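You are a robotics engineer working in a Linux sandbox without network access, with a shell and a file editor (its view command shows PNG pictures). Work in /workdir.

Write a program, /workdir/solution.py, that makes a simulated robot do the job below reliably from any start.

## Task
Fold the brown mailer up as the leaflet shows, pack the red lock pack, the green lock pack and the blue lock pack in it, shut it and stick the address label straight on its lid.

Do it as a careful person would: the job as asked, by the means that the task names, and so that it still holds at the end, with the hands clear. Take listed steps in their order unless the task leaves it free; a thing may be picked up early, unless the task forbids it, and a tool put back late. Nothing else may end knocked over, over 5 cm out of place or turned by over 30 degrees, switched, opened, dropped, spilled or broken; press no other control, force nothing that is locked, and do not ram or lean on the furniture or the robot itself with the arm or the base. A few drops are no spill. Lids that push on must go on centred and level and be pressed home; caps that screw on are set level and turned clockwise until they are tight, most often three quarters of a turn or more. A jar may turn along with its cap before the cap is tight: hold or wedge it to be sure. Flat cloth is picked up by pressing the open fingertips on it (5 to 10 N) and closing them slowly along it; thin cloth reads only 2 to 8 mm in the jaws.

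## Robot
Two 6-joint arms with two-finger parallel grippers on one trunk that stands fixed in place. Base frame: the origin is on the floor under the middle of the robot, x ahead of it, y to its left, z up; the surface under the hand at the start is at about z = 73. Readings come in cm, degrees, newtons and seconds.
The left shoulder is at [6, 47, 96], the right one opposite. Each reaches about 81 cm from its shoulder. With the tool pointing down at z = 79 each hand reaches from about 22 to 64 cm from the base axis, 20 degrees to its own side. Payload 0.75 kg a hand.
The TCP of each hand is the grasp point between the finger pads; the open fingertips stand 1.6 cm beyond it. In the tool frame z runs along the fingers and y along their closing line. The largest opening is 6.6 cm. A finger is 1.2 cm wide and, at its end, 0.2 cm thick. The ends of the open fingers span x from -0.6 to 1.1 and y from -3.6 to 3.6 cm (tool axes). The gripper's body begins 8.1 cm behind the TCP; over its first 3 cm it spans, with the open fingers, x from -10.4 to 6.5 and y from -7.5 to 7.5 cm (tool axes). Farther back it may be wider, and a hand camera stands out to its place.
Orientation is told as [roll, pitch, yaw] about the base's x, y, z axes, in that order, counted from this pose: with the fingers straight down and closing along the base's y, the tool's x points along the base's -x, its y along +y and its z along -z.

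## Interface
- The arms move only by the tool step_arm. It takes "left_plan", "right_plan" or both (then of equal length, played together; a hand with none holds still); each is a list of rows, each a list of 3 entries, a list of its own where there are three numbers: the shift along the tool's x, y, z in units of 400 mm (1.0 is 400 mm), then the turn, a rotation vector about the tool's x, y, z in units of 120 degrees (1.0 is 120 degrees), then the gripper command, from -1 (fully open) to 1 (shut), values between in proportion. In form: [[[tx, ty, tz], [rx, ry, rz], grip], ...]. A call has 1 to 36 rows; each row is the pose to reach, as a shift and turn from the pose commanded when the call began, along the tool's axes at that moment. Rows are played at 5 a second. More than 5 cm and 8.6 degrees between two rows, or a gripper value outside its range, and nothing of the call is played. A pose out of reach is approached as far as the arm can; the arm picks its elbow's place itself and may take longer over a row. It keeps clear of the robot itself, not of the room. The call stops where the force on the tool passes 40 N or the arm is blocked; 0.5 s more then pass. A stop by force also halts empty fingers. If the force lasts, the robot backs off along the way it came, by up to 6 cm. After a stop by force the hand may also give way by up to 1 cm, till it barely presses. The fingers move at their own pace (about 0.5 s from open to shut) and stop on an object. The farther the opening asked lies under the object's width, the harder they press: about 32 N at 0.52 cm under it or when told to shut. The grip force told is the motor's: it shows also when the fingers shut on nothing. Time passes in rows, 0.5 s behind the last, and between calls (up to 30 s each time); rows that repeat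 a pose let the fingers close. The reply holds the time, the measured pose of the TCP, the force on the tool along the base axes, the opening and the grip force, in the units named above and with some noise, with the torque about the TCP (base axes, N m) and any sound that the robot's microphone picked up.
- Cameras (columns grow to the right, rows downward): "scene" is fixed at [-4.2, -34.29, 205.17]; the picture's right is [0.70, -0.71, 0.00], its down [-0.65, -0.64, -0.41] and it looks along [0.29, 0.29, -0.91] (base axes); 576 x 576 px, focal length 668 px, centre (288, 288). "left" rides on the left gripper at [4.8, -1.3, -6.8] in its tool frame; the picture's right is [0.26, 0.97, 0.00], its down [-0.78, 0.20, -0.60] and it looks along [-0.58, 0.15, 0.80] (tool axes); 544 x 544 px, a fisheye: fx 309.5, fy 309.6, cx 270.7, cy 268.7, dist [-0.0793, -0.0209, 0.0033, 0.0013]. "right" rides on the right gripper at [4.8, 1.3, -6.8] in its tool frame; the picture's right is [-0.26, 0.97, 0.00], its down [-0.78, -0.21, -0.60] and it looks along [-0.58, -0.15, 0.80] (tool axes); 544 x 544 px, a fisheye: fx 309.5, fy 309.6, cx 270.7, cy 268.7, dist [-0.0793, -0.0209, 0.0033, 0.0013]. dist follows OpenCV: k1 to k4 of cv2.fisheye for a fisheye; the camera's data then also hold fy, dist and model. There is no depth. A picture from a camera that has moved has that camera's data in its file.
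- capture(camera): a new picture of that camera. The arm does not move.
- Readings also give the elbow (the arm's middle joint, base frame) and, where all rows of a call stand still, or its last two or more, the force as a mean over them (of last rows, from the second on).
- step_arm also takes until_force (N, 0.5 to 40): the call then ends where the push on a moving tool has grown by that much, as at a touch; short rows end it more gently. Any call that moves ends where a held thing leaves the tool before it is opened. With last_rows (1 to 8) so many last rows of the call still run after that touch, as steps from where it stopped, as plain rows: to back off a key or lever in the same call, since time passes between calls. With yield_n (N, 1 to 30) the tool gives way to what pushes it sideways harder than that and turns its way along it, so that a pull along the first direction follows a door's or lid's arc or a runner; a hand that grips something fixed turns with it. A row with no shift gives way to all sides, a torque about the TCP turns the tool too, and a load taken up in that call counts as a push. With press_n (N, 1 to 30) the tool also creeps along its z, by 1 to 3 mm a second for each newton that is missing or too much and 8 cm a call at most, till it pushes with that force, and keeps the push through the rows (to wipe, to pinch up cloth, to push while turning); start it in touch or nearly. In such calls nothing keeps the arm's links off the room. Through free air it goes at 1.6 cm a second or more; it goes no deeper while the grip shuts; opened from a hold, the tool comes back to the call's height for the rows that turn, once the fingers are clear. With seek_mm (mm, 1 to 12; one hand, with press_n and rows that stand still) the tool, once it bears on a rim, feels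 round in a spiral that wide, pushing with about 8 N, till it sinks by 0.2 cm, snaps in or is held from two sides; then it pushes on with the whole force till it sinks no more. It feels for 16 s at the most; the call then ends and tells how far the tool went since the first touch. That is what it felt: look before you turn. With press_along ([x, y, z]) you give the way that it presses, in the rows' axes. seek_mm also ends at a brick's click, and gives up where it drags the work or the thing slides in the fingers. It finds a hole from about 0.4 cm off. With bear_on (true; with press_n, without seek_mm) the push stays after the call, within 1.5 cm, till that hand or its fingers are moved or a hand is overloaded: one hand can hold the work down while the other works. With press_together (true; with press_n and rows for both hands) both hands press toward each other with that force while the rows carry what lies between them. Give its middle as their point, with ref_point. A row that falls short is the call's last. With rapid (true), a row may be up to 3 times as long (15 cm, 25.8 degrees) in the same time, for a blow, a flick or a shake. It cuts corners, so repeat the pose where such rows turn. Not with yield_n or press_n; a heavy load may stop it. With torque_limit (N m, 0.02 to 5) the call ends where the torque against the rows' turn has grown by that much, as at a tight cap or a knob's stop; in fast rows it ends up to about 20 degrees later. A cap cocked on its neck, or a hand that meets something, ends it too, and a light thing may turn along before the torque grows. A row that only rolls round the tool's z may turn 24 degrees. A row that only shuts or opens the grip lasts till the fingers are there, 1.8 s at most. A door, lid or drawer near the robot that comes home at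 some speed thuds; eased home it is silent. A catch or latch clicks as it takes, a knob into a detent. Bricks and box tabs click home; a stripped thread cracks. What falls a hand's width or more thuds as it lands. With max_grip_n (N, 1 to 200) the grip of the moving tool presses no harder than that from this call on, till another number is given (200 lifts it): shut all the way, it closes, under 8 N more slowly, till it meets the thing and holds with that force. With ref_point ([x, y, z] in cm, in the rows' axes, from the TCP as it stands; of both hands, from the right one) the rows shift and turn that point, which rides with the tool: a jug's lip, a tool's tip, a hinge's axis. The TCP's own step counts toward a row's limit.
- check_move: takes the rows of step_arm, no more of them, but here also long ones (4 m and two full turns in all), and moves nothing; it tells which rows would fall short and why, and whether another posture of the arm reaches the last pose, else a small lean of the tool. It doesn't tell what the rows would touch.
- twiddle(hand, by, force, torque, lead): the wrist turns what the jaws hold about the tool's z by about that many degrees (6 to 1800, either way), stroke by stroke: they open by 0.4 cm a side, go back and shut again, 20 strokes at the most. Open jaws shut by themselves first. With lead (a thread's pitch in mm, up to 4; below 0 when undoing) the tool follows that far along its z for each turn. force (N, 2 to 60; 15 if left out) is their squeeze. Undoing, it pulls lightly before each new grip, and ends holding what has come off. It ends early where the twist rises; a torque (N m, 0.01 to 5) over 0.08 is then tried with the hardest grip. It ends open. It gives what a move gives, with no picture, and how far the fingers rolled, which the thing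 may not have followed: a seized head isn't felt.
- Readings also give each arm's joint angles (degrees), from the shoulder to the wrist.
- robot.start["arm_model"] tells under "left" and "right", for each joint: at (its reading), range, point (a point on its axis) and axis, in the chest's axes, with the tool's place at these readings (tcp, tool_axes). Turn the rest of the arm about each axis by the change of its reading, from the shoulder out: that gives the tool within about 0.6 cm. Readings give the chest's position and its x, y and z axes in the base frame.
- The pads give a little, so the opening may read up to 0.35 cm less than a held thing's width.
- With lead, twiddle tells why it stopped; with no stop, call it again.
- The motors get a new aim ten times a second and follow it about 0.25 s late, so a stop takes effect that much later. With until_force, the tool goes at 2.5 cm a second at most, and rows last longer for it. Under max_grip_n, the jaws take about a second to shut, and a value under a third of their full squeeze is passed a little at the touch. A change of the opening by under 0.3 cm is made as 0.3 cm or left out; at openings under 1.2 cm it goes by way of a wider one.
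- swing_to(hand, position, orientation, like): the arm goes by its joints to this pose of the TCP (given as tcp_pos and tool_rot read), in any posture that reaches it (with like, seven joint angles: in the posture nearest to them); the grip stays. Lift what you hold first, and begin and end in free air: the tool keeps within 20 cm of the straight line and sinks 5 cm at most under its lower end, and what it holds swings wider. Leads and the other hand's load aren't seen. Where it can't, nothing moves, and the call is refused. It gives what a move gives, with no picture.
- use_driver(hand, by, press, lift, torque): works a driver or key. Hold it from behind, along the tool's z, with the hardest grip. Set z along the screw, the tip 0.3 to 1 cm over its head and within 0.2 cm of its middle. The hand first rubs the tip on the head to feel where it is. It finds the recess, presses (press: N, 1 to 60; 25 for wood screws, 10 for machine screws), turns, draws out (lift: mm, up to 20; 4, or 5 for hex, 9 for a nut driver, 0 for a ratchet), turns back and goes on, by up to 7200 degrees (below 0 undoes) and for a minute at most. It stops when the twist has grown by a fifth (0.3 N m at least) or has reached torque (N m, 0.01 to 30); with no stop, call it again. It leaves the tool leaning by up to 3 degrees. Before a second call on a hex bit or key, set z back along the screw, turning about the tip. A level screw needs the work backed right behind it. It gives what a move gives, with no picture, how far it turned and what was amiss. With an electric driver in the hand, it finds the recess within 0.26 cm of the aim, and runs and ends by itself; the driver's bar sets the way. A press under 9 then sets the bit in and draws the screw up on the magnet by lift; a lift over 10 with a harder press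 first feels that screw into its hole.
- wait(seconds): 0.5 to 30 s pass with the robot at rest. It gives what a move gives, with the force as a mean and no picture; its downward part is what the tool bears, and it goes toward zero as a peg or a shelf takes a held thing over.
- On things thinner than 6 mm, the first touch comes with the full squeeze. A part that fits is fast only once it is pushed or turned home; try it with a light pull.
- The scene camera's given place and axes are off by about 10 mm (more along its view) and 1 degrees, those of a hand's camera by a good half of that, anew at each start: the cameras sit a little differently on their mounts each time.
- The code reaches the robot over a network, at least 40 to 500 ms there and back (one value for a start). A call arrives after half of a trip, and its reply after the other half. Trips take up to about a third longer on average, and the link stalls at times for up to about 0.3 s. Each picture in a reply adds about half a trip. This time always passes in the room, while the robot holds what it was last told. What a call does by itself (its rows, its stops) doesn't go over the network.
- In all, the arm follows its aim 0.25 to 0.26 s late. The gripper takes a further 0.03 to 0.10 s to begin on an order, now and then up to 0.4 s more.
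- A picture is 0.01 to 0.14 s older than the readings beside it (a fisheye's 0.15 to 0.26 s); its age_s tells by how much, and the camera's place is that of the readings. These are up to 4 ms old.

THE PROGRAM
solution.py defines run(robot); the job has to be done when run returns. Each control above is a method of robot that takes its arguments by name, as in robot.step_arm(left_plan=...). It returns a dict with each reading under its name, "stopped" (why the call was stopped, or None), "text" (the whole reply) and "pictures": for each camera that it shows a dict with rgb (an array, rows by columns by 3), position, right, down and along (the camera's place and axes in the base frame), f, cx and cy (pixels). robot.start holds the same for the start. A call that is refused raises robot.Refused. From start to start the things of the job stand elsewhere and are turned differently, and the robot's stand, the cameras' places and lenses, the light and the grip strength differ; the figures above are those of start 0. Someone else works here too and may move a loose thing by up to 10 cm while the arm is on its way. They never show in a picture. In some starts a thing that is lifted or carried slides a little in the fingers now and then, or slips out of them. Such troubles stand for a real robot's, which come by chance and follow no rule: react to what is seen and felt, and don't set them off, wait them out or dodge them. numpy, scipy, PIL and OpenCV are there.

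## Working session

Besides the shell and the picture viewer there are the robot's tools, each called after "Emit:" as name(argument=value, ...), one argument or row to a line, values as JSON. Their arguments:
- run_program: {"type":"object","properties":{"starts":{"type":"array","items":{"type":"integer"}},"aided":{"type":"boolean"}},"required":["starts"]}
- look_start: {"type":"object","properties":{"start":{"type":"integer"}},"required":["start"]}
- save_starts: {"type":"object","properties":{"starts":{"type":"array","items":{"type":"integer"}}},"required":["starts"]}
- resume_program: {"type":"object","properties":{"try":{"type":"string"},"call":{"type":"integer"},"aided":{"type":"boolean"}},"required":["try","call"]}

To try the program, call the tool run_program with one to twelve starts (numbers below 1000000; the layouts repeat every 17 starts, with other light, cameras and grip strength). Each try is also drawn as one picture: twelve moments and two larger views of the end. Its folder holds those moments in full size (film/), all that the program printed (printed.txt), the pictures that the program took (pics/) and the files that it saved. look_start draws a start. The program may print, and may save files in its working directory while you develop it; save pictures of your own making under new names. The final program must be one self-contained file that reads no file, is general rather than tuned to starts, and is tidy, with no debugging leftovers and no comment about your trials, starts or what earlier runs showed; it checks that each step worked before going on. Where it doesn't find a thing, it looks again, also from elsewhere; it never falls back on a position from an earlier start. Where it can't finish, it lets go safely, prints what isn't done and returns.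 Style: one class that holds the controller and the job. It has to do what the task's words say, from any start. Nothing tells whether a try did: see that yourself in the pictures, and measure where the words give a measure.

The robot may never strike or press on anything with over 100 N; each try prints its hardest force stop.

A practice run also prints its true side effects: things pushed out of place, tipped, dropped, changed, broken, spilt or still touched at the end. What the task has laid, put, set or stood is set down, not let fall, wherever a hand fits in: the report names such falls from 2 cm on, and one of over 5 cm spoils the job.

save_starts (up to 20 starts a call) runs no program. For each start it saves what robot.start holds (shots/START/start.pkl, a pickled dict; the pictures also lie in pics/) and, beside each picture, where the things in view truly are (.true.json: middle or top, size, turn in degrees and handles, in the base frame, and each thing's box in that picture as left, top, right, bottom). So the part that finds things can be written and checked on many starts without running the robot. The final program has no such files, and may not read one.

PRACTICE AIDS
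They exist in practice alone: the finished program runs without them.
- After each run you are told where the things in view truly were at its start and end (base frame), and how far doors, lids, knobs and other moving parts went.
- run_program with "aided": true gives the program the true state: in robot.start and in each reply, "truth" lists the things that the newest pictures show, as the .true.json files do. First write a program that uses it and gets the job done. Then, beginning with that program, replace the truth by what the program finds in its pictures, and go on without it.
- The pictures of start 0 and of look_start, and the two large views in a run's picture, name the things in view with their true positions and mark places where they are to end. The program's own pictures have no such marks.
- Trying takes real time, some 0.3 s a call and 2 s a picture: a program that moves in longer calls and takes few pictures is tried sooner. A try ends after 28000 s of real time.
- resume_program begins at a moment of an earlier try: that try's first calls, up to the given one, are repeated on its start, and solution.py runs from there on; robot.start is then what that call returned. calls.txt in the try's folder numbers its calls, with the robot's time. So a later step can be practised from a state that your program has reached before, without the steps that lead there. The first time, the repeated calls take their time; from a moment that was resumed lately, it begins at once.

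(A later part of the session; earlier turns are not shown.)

```bash
cd /workdir && for s in 097_start42 097_start48 097_start44 098_start35 098_start47 098_start49; do echo "### $s"; awk '/== fold_front/{p=1} /== fold_left_side/{p=0} p' runs/$s/out.txt | grep -E 'look|pic|bear|stopped' | cut -c1-190 | head -34; done
```

```text
### 097_start42
  look44 [29.6  1. ] -0.2 err [ 0.2 -0.3 -0.2]
  pic45 : Lwing 6, Router 1, lid 6, tuck 1, Rfront ear -15, back 86 | box 29.0 1.3 73.3 1.0 tilt 1
   !184 [503.8] stopped in row 5 (left hand): the force on the tool passed its limit at 40 N (the readings are from after the stop); the commanded pose is now the measured one
   bear 8 1.73 [1.0, 0.5, 2.0]
   bear 12 1.0 [-7.5, 12.5, 32.3]
   bear 16 0.62 [-6.9, 9.1, 33.8]
   bear 20 0.25 [-4.0, 5.4, 32.4]
   bear 24 -0.5 [-0.1, -4.2, 22.0]
  pic46 : Lwing 1, Lback ear -79, Lfront ear -15, lid -59, front 88, tuck 1 | box 29.2 1.2 73.2 0.0 tilt 0
  look48 [29.5  1. ] 0.5 err [ 0.3 -0.2  0.5] back 93/None lid -27/-28 Lback ear -45/-45 Rback ear -46/-45 Lwing 9/8 front 87/None
  look50 [37.7  0.9] 0.0 err [ 0.5 -0.2  0. ]
  look52 [37.7  0.2] -0.7 err [ 0.3 -0.2  0.3] Linner 14/14 back 88/None
  look54 [38.   0.9] -0.5 err [ 0.4 -0.1  0.5] Rinner 16/18 back 88/None
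  pic56 : Lfront ear 146, Rtop 1, Rinner 18, Rfront ear -15, front 81, Ltop -1, Rback ear -45, Lback ear -45 | box 37.7 1.2 73.1 -1.0 tilt 0
  pic58 : Lback ear 145, Rtop 1, Rinner 18, Rfront ear -15, Lfront ear 83, back 87, Rback ear -45 | box 37.7 1.2 73.1 -1.0 tilt 0
  look60 [38.2  1. ] -0.2 err [ 0.5 -0.2  0.8] Lfront ear 74/77 Lback ear 81/82 front 80/None back 86/None lid -28/None Linner 14/14
  look61 [37.9  1.3] -0.5 err [ 0.4 -0.1  0.5] lid -28/None Linner 15/None
  pic62 : Linner 36, Ltop 61, Rfront ear -9, front 88, Louter 90, Lfront ear 90, Lback ear 90, back 84, Rtop 1 | box 37.6 1.4 73.1 -1.0 tilt 0
  pic63 : Ltop 78, Linner 42, Louter 89, Lfront ear 89, Lback ear 89, Rfront ear -10, front 88, back 87, Rtop 1 | box 37.7 1.5 73.1 -1.0 tilt 0
  pic64 : Louter 90, Linner 110, Lfront ear 90, Ltop 70, Lback ear 90, Rfront ear -12, front 88, Rtop 1, back 87 | box 37.9 1.4 73.2 -1.0 tilt 0
  pic65 : Louter 90, Linner 100, Lfront ear 90, Ltop 80, Lback ear 90, Rfront ear -12, front 88, Rtop 1, back 88 | box 37.7 1.6 73.1 -1.0 tilt 0
  look67 [38.6  1.5] -0.3 err [ 0.5 -0.1 -0.3] lid -32/None Rinner 17/18 Rfront ear -14/-12 Rback ear -44/-45
### 097_start48
  look38 [29.5  1.1] 0.2 err [0.  0.3 0.2]
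  pic39 : Lwing 6, Router 2, lid 4, Rfront ear -25, back 87 | box 29.1 0.9 73.4 1.0 tilt 2
   bear 8 0.92 [-6.0, 12.7, 28.1]
   bear 12 0.61 [-3.5, 7.2, 26.4]
   bear 16 0.34 [-3.4, 4.1, 25.1]
   bear 20 0.11 [-4.1, 1.6, 26.0]
  pic40 : Rinner 1, Lwing -2, Rtop 1, Lback ear -73, Lfront ear -25, Router -3, lid -57, Louter 1, front 90 | box 29.0 1.0 73.3 2.0 tilt 1
  look42 [29.1  1.3] 1.9 err [ 0.1  0.3 -0.1] back 92/None lid -26/-27 Lback ear -42/-41 Rback ear -42/-41 Lwing 3/2 front 89/None
   !171 [395.5] stopped in row 10 (left hand): the force on the tool passed its limit at 40 N (the readings are from after the stop); the commanded pose is now the measured one
  look44 [31.2  1.1] 2.6 err [ 0.5  0.2 -0.4]
   !177 [408.4] stopped in row 10 (left hand): the force on the tool passed its limit at 40 N (the readings are from after the stop); the commanded pose is now the measured one
  look46 [33.2  1.2] 3.7 err [0.2 0.3 0.7]
   !183 [421.8] stopped in row 11 (left hand): the force on the tool passed its limit at 40 N (the readings are from after the stop); the commanded pose is now the measured one
  look48 [35.2  1. ] 3.2 err [0.2 0.4 0.2]
  look50 [37.3  0.8] 1.8 err [ 0.2  0.3 -0.2]
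  look52 [37.3  0.2] 1.1 err [0.1 0.4 0.1] Linner 12/13 back 86/None
  look54 [37.3  0. ] 0.8 err [ 0.1  0.4 -0.2] Linner 22/21 back 86/None
  look56 [37.4  0.7] 1.5 err [0.1 0.3 0.5] Rinner 14/15 back 85/None
  pic58 : Lfront ear 145, Rtop 1, Rinner 15, Rfront ear -25, front 82, Rback ear -41, Lback ear -41 | box 37.3 0.4 73.1 1.0 tilt 0
  pic60 : Lback ear 142, Rtop 1, Rinner 15, Lfront ear 81, Rfront ear -25, back 88, Rback ear -41 | box 37.3 0.5 73.1 1.0 tilt 0
  look62 [37.5  0.8] 1.5 err [0.2 0.3 0.5] Lfront ear 73/74 Lback ear 77/78 front 81/None back 86/None lid -31/None Linner 22/21
  look63 [37.4  1.1] 1.4 err [0.2 0.4 0.4] lid -30/None Linner 23/None
  pic64 : Linner 42, Ltop 54, front 88, Rfront ear -12, Louter 90, Lfront ear 90, Lback ear 90, back 82, Rtop 1 | box 37.3 0.8 73.1 1.0 tilt 0
  pic65 : Ltop 70, Linner 50, Louter 89, Lfront ear 90, Lback ear 89, front 88, Rfront ear -13, Rtop 1, back 83 | box 37.3 0.8 73.1 1.0 tilt 0
  pic66 : Louter 90, Linner 111, Lfront ear 90, Ltop 69, Lback ear 90, front 88, Rfront ear -15, Rtop 1, back 85 | box 37.6 0.9 73.1 1.0 tilt 0
  pic67 : Lfront ear 90, Louter 90, Linner 99, Ltop 81, Lback ear 90, front 88, Rfront ear -15, Rtop 1, back 87 | box 37.5 1.0 73.1 1.0 tilt 0
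  look69 [37.9  1.3] 1.4 err [0.1 0.3 0.4] lid -32/None Rinner 14/15 Rfront ear -19/-15 Rback ear -40/-41
### 097_start44
  look47 [29.7 -1.5] -0.5 err [-0.6  0.2 -0.5]
  pic48 : Lwing 5, Router 2, lid 7, Rfront ear -26, back 84 | box 29.9 -1.7 73.4 1.0 tilt 1
   bear 8 1.25 [-7.2, 14.4, 30.0]
   bear 12 0.88 [-8.0, 13.1, 29.2]
   bear 16 0.59 [-8.0, 9.6, 29.0]
   bear 20 0.33 [-7.8, 7.8, 30.7]
   bear 24 -0.09 [-3.3, 0.2, 28.4]
  pic49 : Rinner 1, Lwing 2, Lback ear -79, Lfront ear -26, lid -58, Router -1, front 90 | box 30.2 -1.7 73.2 0.0 tilt 0
  look51 [29.6 -1.5] -0.3 err [-0.7  0.2 -0.3] back 94/None lid -27/-27 Lback ear -44/-45 Rback ear -46/-45 Lwing 9/9 front 89/None
  look53 [36.9 -2. ] -1.2 err [-0.6  0.  -0.2]
  look55 [37.1 -2.5] -2.0 err [-0.5  0.1 -1. ] Linner 14/14 back 89/None
   !232 [558.2] stopped in row 9 (right hand): the held thing left the tool; the commanded pose is now the measured one
  look57 [37.2 -2. ] -1.7 err [-0.6  0.1 -0.7] Rinner 0/1 back 88/None
   !245 [581.4] stopped in row 9 (right hand): the held thing left the tool; the commanded pose is now the measured one
  look59 [37.6 -1.5] -1.7 err [-0.5  0.1 -0.7] Rinner 0/1 back 88/None
  look61 [37.7 -0.8] -0.5 err [-0.5  0.1 -0.5] Rinner 13/13 back 87/None
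  pic63 : Lfront ear 143, Rtop 1, Rinner 13, Rfront ear -26, front 83, Rback ear -45, Lback ear -45 | box 38.3 -0.9 73.1 0.0 tilt 0
  pic65 : Lback ear 148, Rtop 1, Rinner 13, Rfront ear -26, Lfront ear 79, back 86, Rback ear -45 | box 38.3 -0.9 73.1 0.0 tilt 0
  look67 [37.7 -0.7] -0.4 err [-0.6  0.1 -0.4] Lfront ear 75/77 Lback ear 78/80 front 82/None back 86/None lid -29/None Linner 14/14
  look68 [37.5 -0.4] -0.5 err [-0.5  0.3 -0.5] lid -29/None Linner 16/None
  pic69 : Linner 35, Ltop 63, Rfront ear -11, front 90, Louter 90, Lfront ear 90, Lback ear 90, back 83, Rtop 1 | box 38.1 -0.6 73.1 0.0 tilt 0
  pic70 : Ltop 62, Linner 53, Louter 89, Lfront ear 90, Lback ear 111, Rfront ear -12, front 90, back 88, Rtop 1 | box 38.2 -0.6 73.1 0.0 tilt 0
  pic71 : Louter 90, Linner 109, Lfront ear 90, Ltop 71, Lback ear 90, Rfront ear -12, front 90, Rtop 1, back 88 | box 38.3 -0.5 73.2 0.0 tilt 0
  pic72 : Louter 90, Linner 98, Lfront ear 90, Ltop 83, Lback ear 90, Rfront ear -12, front 90, Rtop 1, back 88 | box 38.1 -0.4 73.1 1.0 tilt 0
  look74 [38.1 -0. ] 0.2 err [-0.5  0.3 -0.8] lid -31/-30 Rinner 12/14 Rfront ear -15/None Rback ear -44/None
### 098_start35
  look38 [30.8  1.1] -0.1 err [ 0.   0.  -0.1]
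  pic39 : Lwing 6, Router 1, lid 6, Rback ear -1, Rfront ear -27, back 85 | box 30.4 1.1 73.4 1.0 tilt 1
   bear 10 129 [-9.1, 9.8, 13.1]
   bear 14.0 139 [3.5, 3.9, 8.7]
   bear 18.0 146 [1.0, 2.3, 15.1]
   bear 22.0 151 [-1.5, 5.8, 21.7]
   !155 [371.0] stopped in row 4 (left hand): the force on the tool passed its limit at 40 N (the readings are from after the stop); the commanded pose is now the measured one
   bear 24 153 [-2.2, 5.6, 7.1]
   !157 [375.1] stopped in row 8 (left hand): the force on the tool passed its limit at 40 N (the readings are from after the stop); the commanded pose is now the measured one
   bear 21 154 [-2.7, 4.2, 6.6]
   !159 [379.1] stopped in row 7 (left hand): the force on the tool passed its limit at 40 N (the readings are from after the stop); the commanded pose is now the measured one
   bear 18 155 [-0.9, 2.2, 5.8]
   bear 15 158 [-8.7, 15.3, 32.8]
   bear 12.0 166 [-4.5, 8.8, 24.1]
  pic40 : Lwing 6, Lback ear -79, lid -69, Lfront ear -27, front 90 | box 30.6 1.0 73.1 1.0 tilt 0
  look42 [30.6  1.1] 0.5 err [-0.   0.1 -0.5] back 92/None lid -32/None Lback ear -45/-45 Rback ear -46/-45 Lwing 12/12 front 90/None
  look44 [37.3  1.1] -0.3 err [ 0.1 -0.  -0.3]
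  look46 [37.3  0.2] -1.1 err [-0.  -0.1 -0.1] Linner 13/14 back 84/None
  look48 [37.5  0.9] 0.4 err [ 0.   0.  -0.6] Rinner 13/14 back 83/None
  pic50 : Lfront ear 150, Rtop 1, Rinner 14, Rfront ear -27, front 83, Ltop -1, Rback ear -45, back 86 | box 37.7 1.1 73.2 1.0 tilt 0
  pic52 : Lback ear 147, Rtop 1, Rinner 14, Lfront ear 90, Rfront ear -27, back 86, Rback ear -45, Ltop -1 | box 37.6 1.2 73.1 1.0 tilt 0
  look54 [37.7  1.1] 1.0 err [ 0.1 -0.1 -0. ] Lfront ear 69/70 Lback ear 80/83 front 81/None back 83/None lid -40/None Linner 12/14
  look55 [37.6  1.4] 1.2 err [ 0.2 -0.1  0.2] lid -40/None Linner 12/None
  pic56 : Linner 35, Ltop 64, Rfront ear -9, front 92, Router 1, Louter 90, Lfront ear 90, Lback ear 90, back 83, Rtop 1 | box 37.7 1.6 73.1 0.0 tilt 0
  pic57 : Linner 42, Ltop 78, Louter 88, Lfront ear 90, Lback ear 89, Rfront ear -9, front 91, Router 1, Rtop 1, back 84 | box 37.7 1.6 73.1 1.0 tilt 0
   !237 [584.3] stopped in row 2 (right hand): the force on the tool passed its limit at 40 N (the readings are from after the stop); the commanded pose is now the measured one
  pic58 : Louter 90, Linner 110, Lfront ear 90, Ltop 71, Lback ear 90, Rfront ear -9, front 91, Router 1, Rtop 1, back 85 | box 37.9 1.6 73.1 0.0 tilt 0
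  look60 [38.4  1.6] 0.1 err [ 0.1 -0.1  0.1] lid -39/None Rinner 15/14 Rfront ear -29/-9 Rback ear -45/-45 Louter 47/51 Ltop 35/48 Linner 77/64 back 85/None
  look61 [38.2  1.9] -0.1 err [ 0.2  0.1 -0.1] lid -39/None Linner 76/64
  pic62 : Linner 118, Ltop -8, Louter 82, Lfront ear 89, Lback ear 88, Rfront ear -9, front 92, back 86, Rtop 1 | box 38.1 1.9 73.1 0.0 tilt 0
  pic63 : Louter 90, Linner 122, Lfront ear 90, Ltop 58, Lback ear 90, Rfront ear -9, front 91, Rtop 1, back 86 | box 38.1 1.8 73.2 0.0 tilt 0
  pic64 : Louter 90, Linner 119, Lfront ear 90, Lback ear 90, Ltop 60, Rfront ear -9, front 91, Rtop 1, back 86 | box 38.1 1.8 73.1 0.0 tilt 0
  pic65 : Louter 90, Linner 119, Lfront ear 90, Ltop 61, Lback ear 90, Rfront ear -9, front 91, back 86, Rtop 1 | box 37.9 1.9 73.1 1.0 tilt 0
  pic66 : Linner 119, Louter 90, Ltop 61, Lfront ear 90, Lback ear 90, Rfront ear -9, front 91, back 87, Rtop 1 | box 38.0 1.7 73.1 0.0 tilt 0
### 098_start47
  look41 [31.  1.] -0.0 err [-0.4 -0.5 -0. ]
  pic42 : Lwing 6, lid 5, Router 1, Rfront ear -34, back 86 | box 31.2 1.8 73.3 1.0 tilt 1
   bear 10 144 [2.1, 5.5, 10.3]
   bear 14.0 149 [-1.4, 6.2, 16.9]
   bear 18.0 153 [-5.7, 11.3, 33.7]
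   bear 15.0 156 [-4.6, 10.3, 26.4]
   !168 [352.9] stopped in row 4 (left hand): the force on the tool passed its limit at 40 N (the readings are from after the stop); the commanded pose is now the measured one
   bear 15.7 158 [-5.0, 5.7, 7.5]
   bear 12.7 161 [-9.5, 12.4, 32.9]
   bear 9.7 167 [-7.5, 11.4, 25.5]
  pic43 : Lwing 7, Lback ear -79, lid -69, Lfront ear -34, front 92 | box 31.3 1.7 73.1 1.0 tilt 0
  look45 [31.   1.3] 0.7 err [-0.3 -0.4 -0.3] back 93/None lid -32/None Lback ear -45/-45 Rback ear -45/-45 Lwing 13/13 front 92/None
   !183 [395.3] stopped in row 11 (right hand): the force on the tool passed its limit at 40 N (the readings are from after the stop); the commanded pose is now the measured one
  look47 [33.7  1.4] 0.4 err [-0.3 -0.4  0.4]
  look49 [37.7  1.4] 0.1 err [-0.2 -0.4  0.1]
  look51 [37.7  1.1] 0.0 err [-0.2 -0.5  0. ] Linner 1/1 back 83/None
   !212 [452.6] stopped in row 7 (left hand): the held thing left the tool; the commanded pose is now the measured one
  look53 [37.9  0.6] 0.1 err [-0.2 -0.6  0.1] Linner 1/1 back 82/None
  look55 [38.   0.1] -0.5 err [-0.2 -0.5 -0.5] Linner 15/15 back 82/None
  look57 [38.1  0.6] 0.1 err [-0.3 -0.5  0.1] Rinner 13/13 back 82/None
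  pic59 : Lfront ear 145, Rtop 1, Rinner 13, Rfront ear -33, front 84, Rback ear -45, back 85 | box 38.5 1.3 73.1 0.0 tilt 0
  pic61 : Lback ear 150, Rtop 1, Rinner 13, Rfront ear -33, back 83, Lfront ear 79, Rback ear -45 | box 38.5 1.3 73.1 0.0 tilt 0
  look63 [38.2  0.7] 0.5 err [-0.3 -0.6  0.5] Lfront ear 61/62 Lback ear 80/82 front 82/None back 82/None lid -40/None Linner 14/15
  look64 [38.1  1.1] 0.5 err [-0.2 -0.5  0.5] lid -39/None Linner 14/None
  pic65 : Rfront ear -10, front 92, Router 1, Lfront ear 65, Lback ear 82, back 83, Rtop 1, Louter 2, lid -40, Lwing 17 | box 38.6 1.7 73.1 0.0 tilt 0
  pic66 : Lfront ear 83, Lback ear 82, Rfront ear -10, front 92, Router 1, Louter 2, Ltop 31, Rtop 1, back 83, Linner 17 | box 38.6 1.7 73.1 0.0 tilt 0
  pic67 : Lfront ear 90, Louter 2, Lback ear 82, Rfront ear -10, front 92, Ltop 31, Linner 17, Rtop 1, back 83 | box 38.8 1.8 73.2 0.0 tilt 0
  look69 [38.8  1.3] -0.2 err [-0.2 -0.6 -0.2] lid -40/None Rinner 14/14 Rfront ear -34/-10 Rback ear -44/-44 Louter 4/None Ltop 8/31 Linner 37/17 back 83/None
  look70 [38.7  1.7] -0.5 err [-0.1 -0.4  0.5] lid -39/None Linner 38/None
  pic71 : Rfront ear -10, front 92, Lfront ear 79, Lback ear 82, back 82, Rtop 1, Louter 2, Lwing 17, lid -39 | box 38.9 2.2 73.1 -1.0 tilt 0
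  pic72 : Lfront ear 81, Lback ear 82, Rfront ear -10, front 92, Louter 2, Ltop 32, Linner 17, back 82, Rtop 1 | box 38.9 2.2 73.1 -1.0 tilt 0
  pic73 : Lfront ear 90, Louter 2, Lback ear 82, Rfront ear -10, front 91, Ltop 32, Linner 17, Rtop 1, back 82 | box 39.1 2.3 73.2 -1.0 tilt 0
  look75 [39.1  1.7] -0.4 err [-0.3 -0.6  0.6] lid -40/None Rinner 14/14 Rfront ear -34/-10 Rback ear -43/-44 Louter 3/None Ltop 8/32 Linner 40/17 back 83/None
  look76 [39.1  2.1] -0.8 err [-0.2 -0.5  0.2] lid -39/None Linner 41/None
### 098_start49
  look43 [30.8 -1.1] -0.2 err [ 0.1 -0.3 -0.2]
  pic44 : Lwing 6, Router 1, lid 6, Rfront ear -36, back 86 | box 30.4 -0.9 73.4 1.0 tilt 1
   bear 10 131 [-9.9, 11.4, 10.6]
   bear 14.0 140 [4.7, 2.2, 6.4]
   bear 18.0 147 [0.5, 2.7, 14.8]
   bear 22.0 152 [0.6, 3.0, 22.1]
   !174 [389.6] stopped in row 4 (left hand): the force on the tool passed its limit at 40 N (the readings are from after the stop); the commanded pose is now the measured one
   bear 24 153 [-3.7, 6.4, 5.8]
   !176 [393.8] stopped in row 8 (left hand): the force on the tool passed its limit at 40 N (the readings are from after the stop); the commanded pose is now the measured one
   bear 21 154 [-2.3, 4.0, 5.6]
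   bear 18 157 [-5.2, 11.0, 34.7]
   bear 15.0 163 [-3.6, 7.0, 22.1]
   bear 19.0 168 [-6.6, 7.5, 35.9]
  pic45 : Lwing 4, Lback ear -79, lid -69, Lfront ear -35, front 93 | box 30.6 -0.9 73.1 0.0 tilt 0
  look47 [30.6 -1.1] 0.2 err [ 0.1 -0.2  0.2] back 93/None lid -32/None Lback ear -45/-45 Rback ear -45/-45 Lwing 11/12 front 92/None
  look49 [36.8 -1.3] -0.4 err [ 0.2 -0.3 -0.4]
  look51 [36.8 -2.2] -1.6 err [ 0.2 -0.4 -0.6] Linner 11/13 back 86/None
  look53 [36.9 -2.8] -1.9 err [ 0.2 -0.4  0.1] Linner 25/25 back 86/None
  look55 [37.  -2.5] -1.6 err [ 0.2 -0.4  0.4] Rinner 18/18 back 86/None
  pic57 : Lfront ear 148, Rtop 1, Rinner 18, Rfront ear -35, front 84, Rback ear -45, back 87 | box 37.0 -2.0 73.2 -1.0 tilt 0
  pic59 : Lback ear 148, Rtop 1, Rinner 18, Lfront ear 86, back 85, Rfront ear -35, Rback ear -45 | box 36.9 -2.0 73.2 -1.0 tilt 0
  look61 [37.1 -2.3] -1.1 err [ 0.2 -0.4 -0.1] Lfront ear 73/75 Lback ear 78/81 front 83/None back 84/None lid -38/-38 Linner 24/25
  look62 [36.9 -1.9] -1.0 err [ 0.1 -0.2  0. ] lid -38/None Linner 26/None
  pic63 : Linner 49, Ltop 48, Rfront ear -16, front 92, Louter 90, Lfront ear 90, Lback ear 90, Rtop 1, back 83 | box 36.9 -1.6 73.1 -1.0 tilt 0
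  pic64 : Linner 56, Ltop 66, Louter 86, Lfront ear 89, Lback ear 89, Rfront ear -16, front 91, Rtop 1, back 83 | box 36.9 -1.6 73.1 -1.0 tilt 0
  pic65 : Louter 90, Linner 110, Lfront ear 90, Ltop 70, Lback ear 90, Rfront ear -16, front 91, Rtop 1, back 83 | box 37.1 -1.5 73.2 -1.0 tilt 0
  pic66 : Louter 90, Linner 107, Lfront ear 90, Ltop 73, Lback ear 90, Rfront ear -16, front 91, Rtop 1, back 83 | box 37.1 -1.4 73.1 -1.0 tilt 0
  pic67 : Louter 90, Linner 103, Lfront ear 90, Ltop 77, Lback ear 90, Rfront ear -16, front 91, Rtop 1, back 84 | box 37.2 -1.4 73.1 -1.0 tilt 0
  pic68 : Louter 90, Linner 101, Lfront ear 90, Ltop 79, Lback ear 90, Rfront ear -16, front 90, Rtop 1, back 84 | box 37.2 -1.4 73.1 -1.0 tilt 0
  pic69 : Louter 90, Linner 101, Lfront ear 90, Ltop 79, Lback ear 90, Rfront ear -16, front 90, Rtop 1, back 88 | box 37.2 -1.4 73.1 -1.0 tilt 0
  look71 [37.6 -1.8] -1.6 err [ 0.2 -0.4  0.4] lid -39/None Rinner 17/17 Rfront ear -35/-16 Rback ear -44/-45
```

```bash
cd /workdir && awk '/== fold_left_ears/{p=1} p' runs/098_start47/out.txt | head -24 | cut -c1-190; grep calibrated runs/098_start47/out.txt; python3 lib/view.py 98_47 "[62,64,65,66,67,69]" 3 520
```

```text
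== fold_left_ears @261 t=559.0 13:58
   edges 265 323
  look64 [38.1  1.1] 0.5 err [-0.2 -0.5  0.5] lid -39/None Linner 14/None
  [6.9 6.7] l tip [-0.86  6.95  6.54] miss [-0.08  0.03 -0.17] F [-5.  7.  3.] w 6.59
  pic65 : Rfront ear -10, front 92, Router 1, Lfront ear 65, Lback ear 82, back 83, Rtop 1, Louter 2, lid -40, Lwing 17 | box 38.6 1.7 73.1 0.0 tilt 0
  [6.7 6.7] l tip [-0.92  6.94  6.38] miss [-0.12  0.19 -0.3 ] F [0. 1. 2.] w 0.49
  [5.8 6.7] l tip [-0.84  5.57  6.65] miss [-0.03 -0.18 -0.04] F [-6. 10.  1.] w 0.49
  [5.6 6.7] l tip [-0.83  5.74  6.46] miss [-0.03  0.11 -0.21] F [  7. -12.  -4.] w 6.58
  [5.3 4.8] l tip [-0.81  5.22  4.71] miss [-0.   -0.08 -0.08] F [-6.  9.  2.] w 4.61
  pic66 : Lfront ear 83, Lback ear 82, Rfront ear -10, front 92, Router 1, Louter 2, Ltop 31, Rtop 1, back 83, Linner 17 | box 38.6 1.7 73.1 0.0 tilt 0
  [7.3 1.3] l tip [-0.84  7.48  1.09] miss [-0.03  0.13 -0.2 ] F [ 0. -2.  3.] w 2.52
  [9.  1.6] l tip [-0.77  9.21  1.02] miss [ 0.04  0.24 -0.58] F [  6. -11.  -5.] w 0.2
  pic67 : Lfront ear 90, Louter 2, Lback ear 82, Rfront ear -10, front 92, Ltop 31, Linner 17, Rtop 1, back 83 | box 38.8 1.8 73.2 0.0 tilt 0
   side left clicks 0 [0.65 0.7  0.75]
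   edges 648 827
  look69 [38.8  1.3] -0.2 err [-0.2 -0.6 -0.2] lid -40/None Rinner 14/14 Rfront ear -34/-10 Rback ear -44/-44 Louter 4/None Ltop 8/31 Linner 37/17 back 83/None
   edges 275 356
  look70 [38.7  1.7] -0.5 err [-0.1 -0.4  0.5] lid -39/None Linner 38/None
  [6.9 6.7] l tip [-0.94  7.03  6.58] miss [-0.14  0.11 -0.13] F [-5.  6.  3.] w 6.59
  pic71 : Rfront ear -10, front 92, Lfront ear 79, Lback ear 82, back 82, Rtop 1, Louter 2, Lwing 17, lid -39 | box 38.9 2.2 73.1 -1.0 tilt 0
  [6.7 6.7] l tip [-0.9   6.88  6.48] miss [-0.1   0.13 -0.19] F [ 0. -0.  3.] w 0.5
  [5.8 6.7] l tip [-0.79  5.78  6.67] miss [ 0.    0.03 -0.02] F [-6.  9.  1.] w 0.5
  [5.6 6.7] l tip [-0.93  5.79  6.53] miss [-0.11  0.17 -0.15] F [  8. -12.  -4.] w 6.58
  [5.3 4.8] l tip [-0.82  5.32  4.77] miss [-0.02  0.01 -0.02] F [-6.  8.  2.] w 4.59
   calibrated [ 0.  -0.1 -0.1  1.1 -0.2  0.3 -1.1 -0.8] [1.3 0.8 0.8 1.  1.  0.8 0.4 0.8 0.9 0.5] {'left': array([-0.02,  0.23,  0.06,  1.14, -0.08,  0.32]), 'right': array([ 0.97, -0.11,  0.48, -3.98,  0.5 ,  4.22])} {'left': array([ 0.56,  0.6 , -0.35]), 'right': array([ 0.29,  0.4 , -1.14])}
```

View /workdir/tmp/a.png

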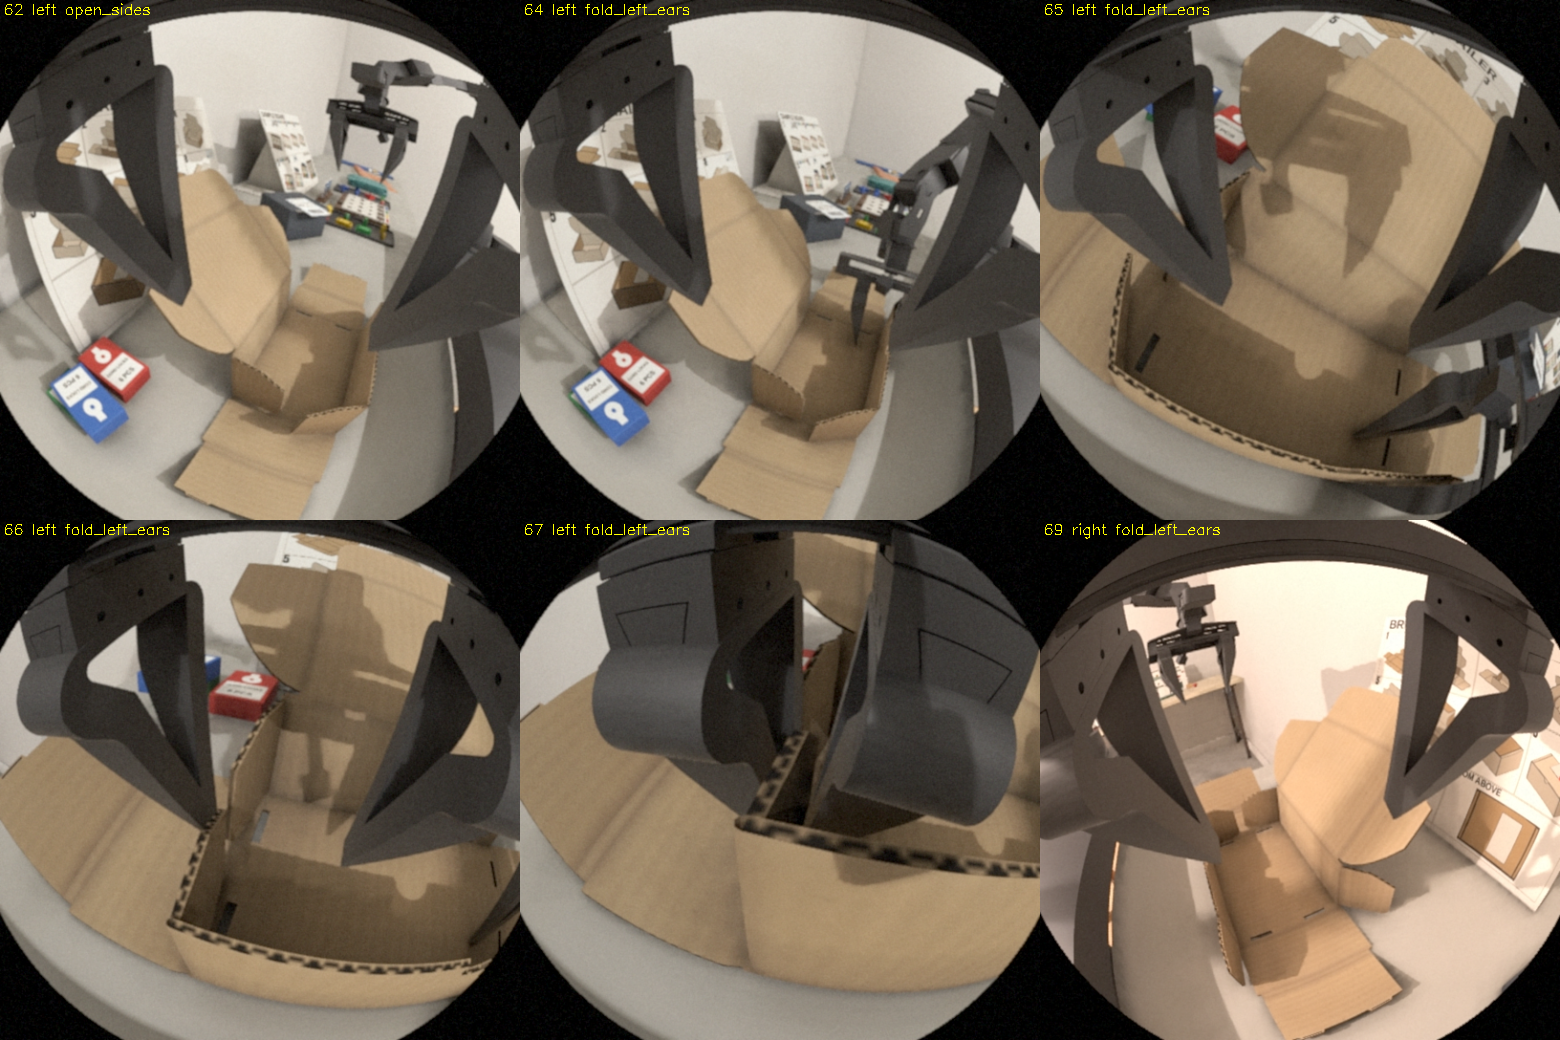

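```bash
cd /workdir && awk '/== fold_left_ears/{p=1} p' runs/098_start35/out.txt | head -60 | cut -c1-190; awk '/== fold_left_ears/{p=1} /== fold_left_side/{p=0} p' runs/098_start49/out.txt | cut -c1-190; awk '/== pack/{p=1} p' runs/098_start49/out.txt | head -70| cut -c1-190
```

```text
== fold_left_ears @221 t=542.3 13:57
   edges 275 326
  look55 [37.6  1.4] 1.2 err [ 0.2 -0.1  0.2] lid -40/None Linner 12/None
  [6.9 6.7] l tip [-0.3   7.18  6.61] miss [ 0.48  0.29 -0.11] F [-5.  8.  6.] w 6.57
  pic56 : Linner 35, Ltop 64, Rfront ear -9, front 92, Router 1, Louter 90, Lfront ear 90, Lback ear 90, back 83, Rtop 1 | box 37.7 1.6 73.1 0.0 tilt 0
  [6.7 6.7] l tip [-0.52  6.96  6.38] miss [ 0.26  0.23 -0.31] F [-0. -1.  5.] w 0.46
  [5.8 6.7] l tip [-0.51  5.87  6.5 ] miss [ 0.28  0.11 -0.19] F [-6.  9.  2.] w 0.49
  [5.6 6.7] l tip [-0.49  5.82  6.57] miss [ 0.27  0.2  -0.1 ] F [  7. -11.  -2.] w 6.6
  [5.3 4.8] l tip [-0.47  5.44  4.78] miss [0.29 0.13 0.01] F [-6.  9.  4.] w 4.62
  pic57 : Linner 42, Ltop 78, Louter 88, Lfront ear 90, Lback ear 89, Rfront ear -9, front 91, Router 1, Rtop 1, back 84 | box 37.7 1.6 73.1 1.0 tilt 0
  [7.3 1.3] l tip [-0.56  7.55  1.12] miss [ 0.22  0.28 -0.17] F [ 1. -2.  4.] w 2.67
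   !237 [584.3] stopped in row 2 (right hand): the force on the tool passed its limit at 40 N (the readings are from after the stop); the commanded pose is now the measured one
  [9.  1.6] l tip [-0.54  9.5   1.06] miss [ 0.01 -0.01 -0.01] F [-2.  4.  3.] w 0.89
  pic58 : Louter 90, Linner 110, Lfront ear 90, Ltop 71, Lback ear 90, Rfront ear -9, front 91, Router 1, Rtop 1, back 85 | box 37.9 1.6 73.1 0.0 tilt 0
   side left clicks 0 [0.64 0.71 0.63]
   edges 568 739
  look60 [38.4  1.6] 0.1 err [ 0.1 -0.1  0.1] lid -39/None Rinner 15/14 Rfront ear -29/-9 Rback ear -45/-45 Louter 47/51 Ltop 35/48 Linner 77/64 back 85/None
   edges 205 257
  look61 [38.2  1.9] -0.1 err [ 0.2  0.1 -0.1] lid -39/None Linner 76/64
  [5.6 6.3] l tip [-0.48  5.4   6.37] miss [ 0.29 -0.19  0.03] F [-6.  7.  1.] w 6.6
  [5.3 4.8] l tip [-0.2   4.61  5.42] miss [ 0.57 -0.09  0.56] F [-8. 11.  8.] w 5.78
  pic62 : Linner 118, Ltop -8, Louter 82, Lfront ear 89, Lback ear 88, Rfront ear -9, front 92, back 86, Rtop 1 | box 38.1 1.9 73.1 0.0 tilt 0
  [7.3 1.3] l tip [-0.2   7.08  1.53] miss [ 0.57 -0.19  0.22] F [ 2. -2.  3.] w 2.64
  [9.  1.6] l tip [-0.2   9.18  1.43] miss [ 0.59  0.23 -0.17] F [ 8. -8. -9.] w 0.82
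  pic63 : Louter 90, Linner 122, Lfront ear 90, Ltop 58, Lback ear 90, Rfront ear -9, front 91, Rtop 1, back 86 | box 38.1 1.8 73.2 0.0 tilt 0
  latch 7 l tip [-0.37  9.19  0.87] miss [ 0.42  0.18 -0.03] F [-2.  3. 12.] w 0.92
  pic64 : Louter 90, Linner 119, Lfront ear 90, Lback ear 90, Ltop 60, Rfront ear -9, front 91, Rtop 1, back 86 | box 38.1 1.8 73.1 0.0 tilt 0
  latch 10 l tip [-0.36  9.21  1.34] miss [0.41 0.21 0.44] F [-5.  7. 18.] w 0.89
  pic65 : Louter 90, Linner 119, Lfront ear 90, Ltop 61, Lback ear 90, Rfront ear -9, front 91, back 86, Rtop 1 | box 37.9 1.9 73.1 1.0 tilt 0
  latch 13 l tip [0.11 9.02 2.34] miss [0.86 0.03 1.44] F [-9. 13. 32.] w 0.86
  pic66 : Linner 119, Louter 90, Ltop 61, Lfront ear 90, Lback ear 90, Rfront ear -9, front 91, back 87, Rtop 1 | box 38.0 1.7 73.1 0.0 tilt 0
  latch 16 l tip [-0.11  8.99  2.09] miss [0.66 0.01 1.19] F [-6.  7. 28.] w 0.86
  pic67 : Linner 118, Louter 90, Ltop 62, Lfront ear 90, Lback ear 90, Rfront ear -9, front 91, back 87, Rtop 1 | box 38.0 1.7 73.1 1.0 tilt 0
   side left clicks 0 [0.67 0.74 0.72]
   edges 557 741
  look69 [38.6  1.9] 0.4 err [ 0.1 -0.  -0.6] lid -38/None Rinner 15/14 Rfront ear -29/-9 Rback ear -45/-45 Louter 47/51 Ltop 32/22 Linner 65/73 back 86/None
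   edges 193 244
  look70 [38.5  2.2] 0.5 err [ 0.2 -0.  -0.5] lid -39/None Linner 65/72
  [5.6 6.3] l tip [-0.48  5.43  6.63] miss [ 0.29 -0.22  0.32] F [-5.  7.  1.] w 6.47
  [5.3 4.8] l tip [-0.23  4.3   5.73] miss [ 0.52 -0.35  0.84] F [-7. 10. 10.] w 5.84
  pic71 : Linner 103, Ltop -14, Louter 85, Lfront ear 89, Lback ear 89, Rfront ear -9, front 92, back 84 | box 38.4 2.2 73.1 1.0 tilt 0
  [7.3 1.3] l tip [-0.11  5.14  2.67] miss [ 0.64 -0.9   1.28] F [-1. -2. 12.] w 5.02
  [9.  1.6] l tip [-0.23  7.85  2.53] miss [ 0.53 -1.05  0.93] F [  8. -12.  -0.] w 4.98
  pic72 : Linner 126, Louter 82, Lfront ear 89, Ltop -4, Lback ear 88, Rfront ear -9, front 92, back 85 | box 38.4 2.4 73.1 1.0 tilt 0
   side left clicks 0 [0.63 0.71 0.74]
   edges 582 721
  look74 [38.4  2.8] 1.0 err [ 0.1 -0.1 -0. ] lid -38/-38 Rinner 16/14 Rfront ear -29/None Rback ear -44/-45 Louter 46/50 Ltop 32/-3 Linner 44/75 back 85/None
   edges 206 249
  look75 [38.1  3. ] 0.9 err [ 0.2  0.  -0.1] lid -39/None Linner 43/75
  [5.6 6.3] l tip [-0.2   5.35  6.48] miss [ 0.56 -0.24  0.16] F [-6.  7.  1.] w 6.6
  [5.3 4.8] l tip [0.01 5.35 5.15] miss [ 0.76 -0.    0.34] F [-5.  9.  3.] w 4.46
  pic76 : Ltop -13, Linner 63, Louter 88, Lfront ear 90, Lback ear 89, Rfront ear -9, front 92, back 83 | box 37.9 3.1 73.1 1.0 tilt 0
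  [7.3 1.3] l tip [0.32 6.49 3.03] miss [ 1.04 -0.53  1.68] F [-2.  3. 23.] w 3.04
  pic77 : Louter 90, Ltop -110, Lfront ear 90, Linner 148, Lback ear 90, Rfront ear -9, front 92, back 83 | box 38.1 2.9 73.1 1.0 tilt 0
   side left clicks 0 [0.6  0.66 0.67]
   edges 595 775
  look79 [38.6  3. ] 0.5 err [ 0.1 -0.  -0.5] lid -38/-38 Rinner 16/15 Rfront ear -29/-9 Rback ear -45/None Louter 43/50 Ltop 32/-45 Linner 11/80 back 83/None
FailedError the left side could not be rolled in
  pic82 : Linner 80, Lwing 16, Ltop -45, Lback ear 83, Louter 50, Lfront ear 88, Rinner 15, Rfront ear -9, lid -38 | box 38.5 3.0 73.1 1.0 tilt 0
  pic85 : Linner 80, Lwing 16, Ltop -45, Lback ear 83, Louter 50, Lfront ear 88, Rinner 15, lid -38 | box 38.5 3.0 73.1 1.0 tilt 0
== fold_left_ears @249 t=574.0 13:58
   edges 281 373
  look62 [36.9 -1.9] -1.0 err [ 0.1 -0.2  0. ] lid -38/None Linner 26/None
  [6.9 6.7] l tip [-0.53  7.03  6.87] miss [0.25 0.13 0.17] F [-5.  8.  6.] w 6.6
  pic63 : Linner 49, Ltop 48, Rfront ear -16, front 92, Louter 90, Lfront ear 90, Lback ear 90, Rtop 1, back 83 | box 36.9 -1.6 73.1 -1.0 tilt 0
  [6.7 6.7] l tip [-0.72  6.84  6.76] miss [0.08 0.16 0.05] F [ 3. -4.  1.] w 0.36
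  [5.8 6.7] l tip [-0.78  5.72  6.74] miss [ 0.02 -0.07  0.04] F [-7. 11.  3.] w 0.41
  [5.6 6.7] l tip [-0.78  5.64  6.81] miss [0.02 0.02 0.12] F [  7. -13.  -2.] w 6.58
  [5.3 4.8] l tip [-0.84  5.37  4.89] miss [-0.04  0.05  0.09] F [-5.  8.  3.] w 4.56
  pic64 : Linner 56, Ltop 66, Louter 86, Lfront ear 89, Lback ear 89, Rfront ear -16, front 91, Rtop 1, back 83 | box 36.9 -1.6 73.1 -1.0 tilt 0
  [7.3 1.3] l tip [-0.94  7.24  1.24] miss [-0.14 -0.01 -0.06] F [ 1. -2.  5.] w 2.71
  [9.  1.6] l tip [-0.82  9.28  1.14] miss [-0.01  0.31 -0.46] F [ 6. -9. -4.] w 0.84
  pic65 : Louter 90, Linner 110, Lfront ear 90, Ltop 70, Lback ear 90, Rfront ear -16, front 91, Rtop 1, back 83 | box 37.1 -1.5 73.2 -1.0 tilt 0
  latch 7 l tip [-0.99  9.27  0.63] miss [-0.18  0.25 -0.27] F [-0. -0. 13.] w 0.91
  pic66 : Louter 90, Linner 107, Lfront ear 90, Ltop 73, Lback ear 90, Rfront ear -16, front 91, Rtop 1, back 83 | box 37.1 -1.4 73.1 -1.0 tilt 0
  latch 10 l tip [-0.73  9.28  0.78] miss [ 0.07  0.26 -0.12] F [-1.  2. 14.] w 0.91
  pic67 : Louter 90, Linner 103, Lfront ear 90, Ltop 77, Lback ear 90, Rfront ear -16, front 91, Rtop 1, back 84 | box 37.2 -1.4 73.1 -1.0 tilt 0
  latch 13 l tip [-0.54  9.25  1.35] miss [0.25 0.23 0.45] F [-3.  7. 22.] w 0.91
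  pic68 : Louter 90, Linner 101, Lfront ear 90, Ltop 79, Lback ear 90, Rfront ear -16, front 90, Rtop 1, back 84 | box 37.2 -1.4 73.1 -1.0 tilt 0
   !278 [635.1] heard: click, click
  latch 16 l tip [-0.45  9.26  1.47] miss [0.34 0.25 0.57] F [-3.  6. 22.] w 0.91
  pic69 : Louter 90, Linner 101, Lfront ear 90, Ltop 79, Lback ear 90, Rfront ear -16, front 90, Rtop 1, back 88 | box 37.2 -1.4 73.1 -1.0 tilt 0
   side left clicks 2 [0.86 0.58 0.54]
   edges 624 733
  look71 [37.6 -1.8] -1.6 err [ 0.2 -0.4  0.4] lid -39/None Rinner 17/17 Rfront ear -35/-16 Rback ear -44/-45
== pack @387 t=847.2 14:07
  pic99 pinched: Lwing 8, lid -40, Lback ear 90, Ltop 74, back 90, Linner 105, Louter 90, Lfront ear 90 | box 31.3 -2.3 73.2 -5.0 tilt 0
  pic100 upright: Lwing 8, lid -2, Ltop 74, Lback ear 90, Linner 105, Louter 90, back 91, Lfront ear 90 | box 31.0 -2.2 73.1 -5.0 tilt 0
   l tip [ 5.69  6.37 12.97] miss [-0.22 -0.12  0.03] F [ 7. -6.  4.] w 0.19
  pic101 : tuck 120, Lwing 8, lid 2, Ltop 74, Lback ear 90, Linner 105, Louter 90, back 91, Lfront ear 90 | box 31.1 -2.1 73.1 -7.0 tilt 0
   r tip [ 1.48 -1.35 16.04] miss [-0.09  0.35  0.23] F [-1.  4.  6.] w 0.0
  pic102 : Lwing 9, Rwing 16, tuck 64, Ltop 74, Lback ear 90, Linner 105, Louter 90, Rtop 80, back 91 | box 31.0 -1.9 73.2 -7.0 tilt 0
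  pic103 : Rwing 114, Lwing 10, tuck 64, Ltop 74, Rtop 80, Rback ear 90, Lback ear 90, Linner 105, Rinner 99 | box 31.0 -1.8 73.2 -7.0 tilt 0
  pic104 : Rwing 172, Lwing 8, lid -1, tuck 64, Ltop 74, Rtop 80, Rback ear 90, Lback ear 90, back 91, Rinner 99 | box 31.4 -1.8 73.2 -5.0 tilt 0
   r tip [ 5.64  3.98 12.77] miss [-0.22  0.25 -0.17] F [-8. -6.  3.] w 0.67
  pic105 : Rwing 172, Lwing 40, lid -1, tuck 64, Rtop 80, Ltop 74, Rback ear 90, Rinner 99, back 91, Lback ear 90 | box 31.6 -1.8 73.1 -6.0 tilt 0
  pic106 : Rwing 172, Lwing 122, lid -1, tuck 64, Ltop 74, Rtop 80, Lback ear 90, Rback ear 90, Linner 105, Louter 90 | box 31.6 -1.8 73.2 -6.0 tilt 0
  pic107 : Rwing 172, Lwing 172, lid -2, tuck 64, Rtop 80, Ltop 74, Rback ear 90, back 91, Lback ear 90, Rinner 99 | box 31.6 -1.9 73.1 -6.0 tilt 0
   l tip [ 5.98  4.26 12.68] miss [ 0.08  0.05 -0.26] F [-5.  3.  0.] w 0.84
   edges 468 620
  look109 [31.9 -2.2] -4.3 err [ 0.2 -0.3 -0.3] lid -9/-10 tuck 65/64 Lwing 85/88 Rwing 101/104
== crease_lid @422 t=917.1 14:09
  pic110 : tuck 84, front 90, lid 51, Rwing 103, Lwing 88, Rtop 80, Rfront ear 90, Ltop 74, Lfront ear 90, Rinner 99 | box 32.7 -2.0 73.1 -4.0 tilt 0
   r tip [-6.55 -0.07  9.86] miss [0.02 0.07 0.1 ] F [1. 2. 5.] w 0.0
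  pic111 : front 90, Rfront ear 90, tuck 64, Rtop 80, Lfront ear 90, lid 20, Rwing 103, Rinner 99, Ltop 74, Router 90 | box 36.4 -2.1 73.1 -3.0 tilt 0
   r tip [-3.14  0.06  7.15] miss [ 0.12 -0.06 -0.03] F [2. 2. 5.] w 0.0
   edges 506 643
  look113 [36.7 -2.5] -2.3 err [ 0.2 -0.3 -0.3] lid 12/11 tuck 54/54
   ?433 {'l reach': 6.5, 'l leaflet': 5.0}
   ?434 {'l reach': 5.7, 'l leaflet': 3.2}
   ?435 {'l reach': 5.7, 'l leaflet': 3.2}
   ?436 {'l reach': 5.4, 'l leaflet': 1.8}
   l tip [ 4.2   0.89 11.86] miss [ 0.68  0.62 -0.34] F [11. -6. -3.] w 6.55
   l tip [6.06 1.86 5.44] miss [ 0.68  0.62 -0.34] F [11. -6. -3.] w 6.55
   r tip [-2.51 -0.17 14.13] miss [-0.08  0.17  0.17] F [-3.  1.  6.] w 0.0
  pic114 : tuck 115, lid 11, back 90, Lwing 89, Rwing 103, Ltop 74, Linner 105, Louter 90, front 90, Rtop 80 | box 35.1 -2.8 73.4 -4.0 tilt 2
   ?439 {'l reach': 5.4, 'l leaflet': 1.8}
   r tip [-0.86 -0.17 15.96] miss [-0.18  0.18  0.05] F [-10. -10.   1.] w 0.0
  pic115 : tuck 114, lid -3, Lwing 89, back 90, Rwing 103, Ltop 74, Rtop 80, Linner 105, front 90, Louter 90 | box 28.7 -3.7 75.8 6.0 tilt 25
   ?441 {'l reach': 5.1, 'l leaflet': 1.4}
  14.57999258211968 r tip [-0.44 -0.46 15.34] miss [-0.21  0.45  0.63] F [-2.  2. 11.] w 0.0
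   l tip [ 4.06  1.09 10.89] miss [ 0.71  0.85 -1.14] F [ 8.  1. -4.] w 6.46
  pic116 : tuck 115, lid 9, Lwing 89, back 90, Rwing 103, Ltop 74, front 90, Rtop 80, Linner 105, Louter 90 | box 29.2 -3.4 76.4 7.0 tilt 34
  60 r tip [-3.57  0.47  8.11] miss [ 0.82 -0.5   0.01] F [1. 2. 4.] w 0.0
   l tip [ 0.85 -0.29  8.78] miss [-0.79 -0.32 -0.58] F [ 9. -6. -7.] w 6.24
  pic117 : lid 12, back 90, Lwing 89, Rwing 103, tuck 64, Ltop 74, Linner 105, Rtop 80, front 90, Louter 90 | box 25.5 -5.3 76.2 13.0 tilt 31
  68 r tip [-3.6   0.48  6.74] miss [ 0.94 -0.51  0.05] F [1. 1. 5.] w 0.0
   l tip [ 0.34 -0.19  8.08] miss [-0.89 -0.21 -0.69] F [ 17. -12.  -6.] w 6.24
  pic118 : lid 11, back 90, Lwing 89, Rwing 103, Ltop 74, Linner 105, tuck 69, Rtop 80, Louter 90, front 90 | box 25.4 -5.3 76.1 13.0 tilt 30
  pic119 : lid 10, back 90, Lwing 89, Ltop 74, Linner 105, Louter 90, front 90, Rwing 103, tuck 64, Lfront ear 90 | box 24.9 -5.4 75.1 13.0 tilt 19
   r tip [-3.72  0.93  5.18] miss [-0.42 -0.85 -1.51] F [0. 1. 4.] w 0.0
  pic120 : back 90, lid 15, tuck 91, Ltop 74, Linner 105, Lwing 89, Louter 90, front 90, Rwing 103, Lfront ear 90 | box 27.3 -7.5 77.7 24.0 tilt 52
   poor look 0.2698412698412698
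   edges 306 393
  look122 [27.5 -8.1] 27.4 err [ 0.2 -0.5  0.4] lid 11/12
   edges 295 400
  look124 [27.5 -8.2] 27.3 err [ 0.2 -0.6  0.3] lid 11/12 tuck 53/53
   l tip [ 5.36 -0.18 11.52] miss [ 0.21 -0.09 -0.05] F [-6.  8.  5.] w 6.53
   l tip [ 6.51 -0.18  4.89] miss [ 0.21 -0.09 -0.05] F [-6.  8.  5.] w 6.53
   r tip [-2.11  0.13 13.99] miss [0.32 0.01 0.02] F [-0. -1.  5.] w 0.0
  pic125 : tuck 109, lid 9, back 90, Rwing 103, Lwing 89, Ltop 74, Rtop 80, Linner 105, front 90, Rinner 99 | box 27.2 -7.7 73.2 26.0 tilt 0
   r tip [-0.67  0.12 15.82] miss [ 0.04 -0.11 -0.1 ] F [-10. -12.   2.] w 0.0
  pic126 : tuck 102, lid -3, back 90, Rwing 103, Lwing 89, Ltop 74, Linner 105, Rtop 80, Louter 90, Rinner 99 | box 26.9 -7.8 73.2 25.0 tilt 0
  14.461066170171307 r tip [-0.16  0.12 14.64] miss [ 0.1  -0.07 -0.07] F [-3. -2.  6.] w 0.0
   l tip [ 6.56 -0.11 11.28] miss [ 1.37  0.7  -0.25] F [ 14.  -5. -10.] w 6.5
  pic127 : tuck 115, lid -4, back 90, Rwing 103, Lwing 89, Ltop 74, Rtop 80, Linner 105, Louter 90, Rinner 99 | box 26.8 -7.8 73.2 25.0 tilt 0
  60 r tip [-4.6   0.04  8.06] miss [-0.14 -0.12 -0.03] F [ 1.  7. -4.] w 0.0
   l tip [ 3.47 -0.32 10.01] miss [1.66 0.64 0.62] F [11. -5. -0.] w 6.22
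  pic128 : tuck 115, lid 42, back 91, front 90, Rwing 103, Rtop 80, Lwing 89, Rinner 99, Ltop 74, Lfront ear 90 | box 27.4 -7.7 73.1 29.0 tilt 0
   ?470 {'r platform': 0.7}
  68 r tip [-4.87 -0.03  6.5 ] miss [-0.27 -0.1  -0.19] F [-3. -1.  4.] w 0.0
   l tip [ 2.98 -0.35  9.6 ] miss [1.6  0.59 0.8 ] F [ 9. -4.  1.] w 6.22
  pic129 : tuck 115, front 90, lid 50, back 91, Rwing 103, Rtop 80, Lwing 89, Rinner 99, Ltop 74, Lfront ear 90 | box 27.4 -7.7 73.1 29.0 tilt 0
   ?472 {'r platform': 0.5}
  pic130 : tuck 92, lid 65, back 91, front 90, Lwing 89, Ltop 74, Rwing 103, Linner 105, Rtop 80, Lfront ear 90 | box 27.1 -7.9 73.1 27.0 tilt 0
```

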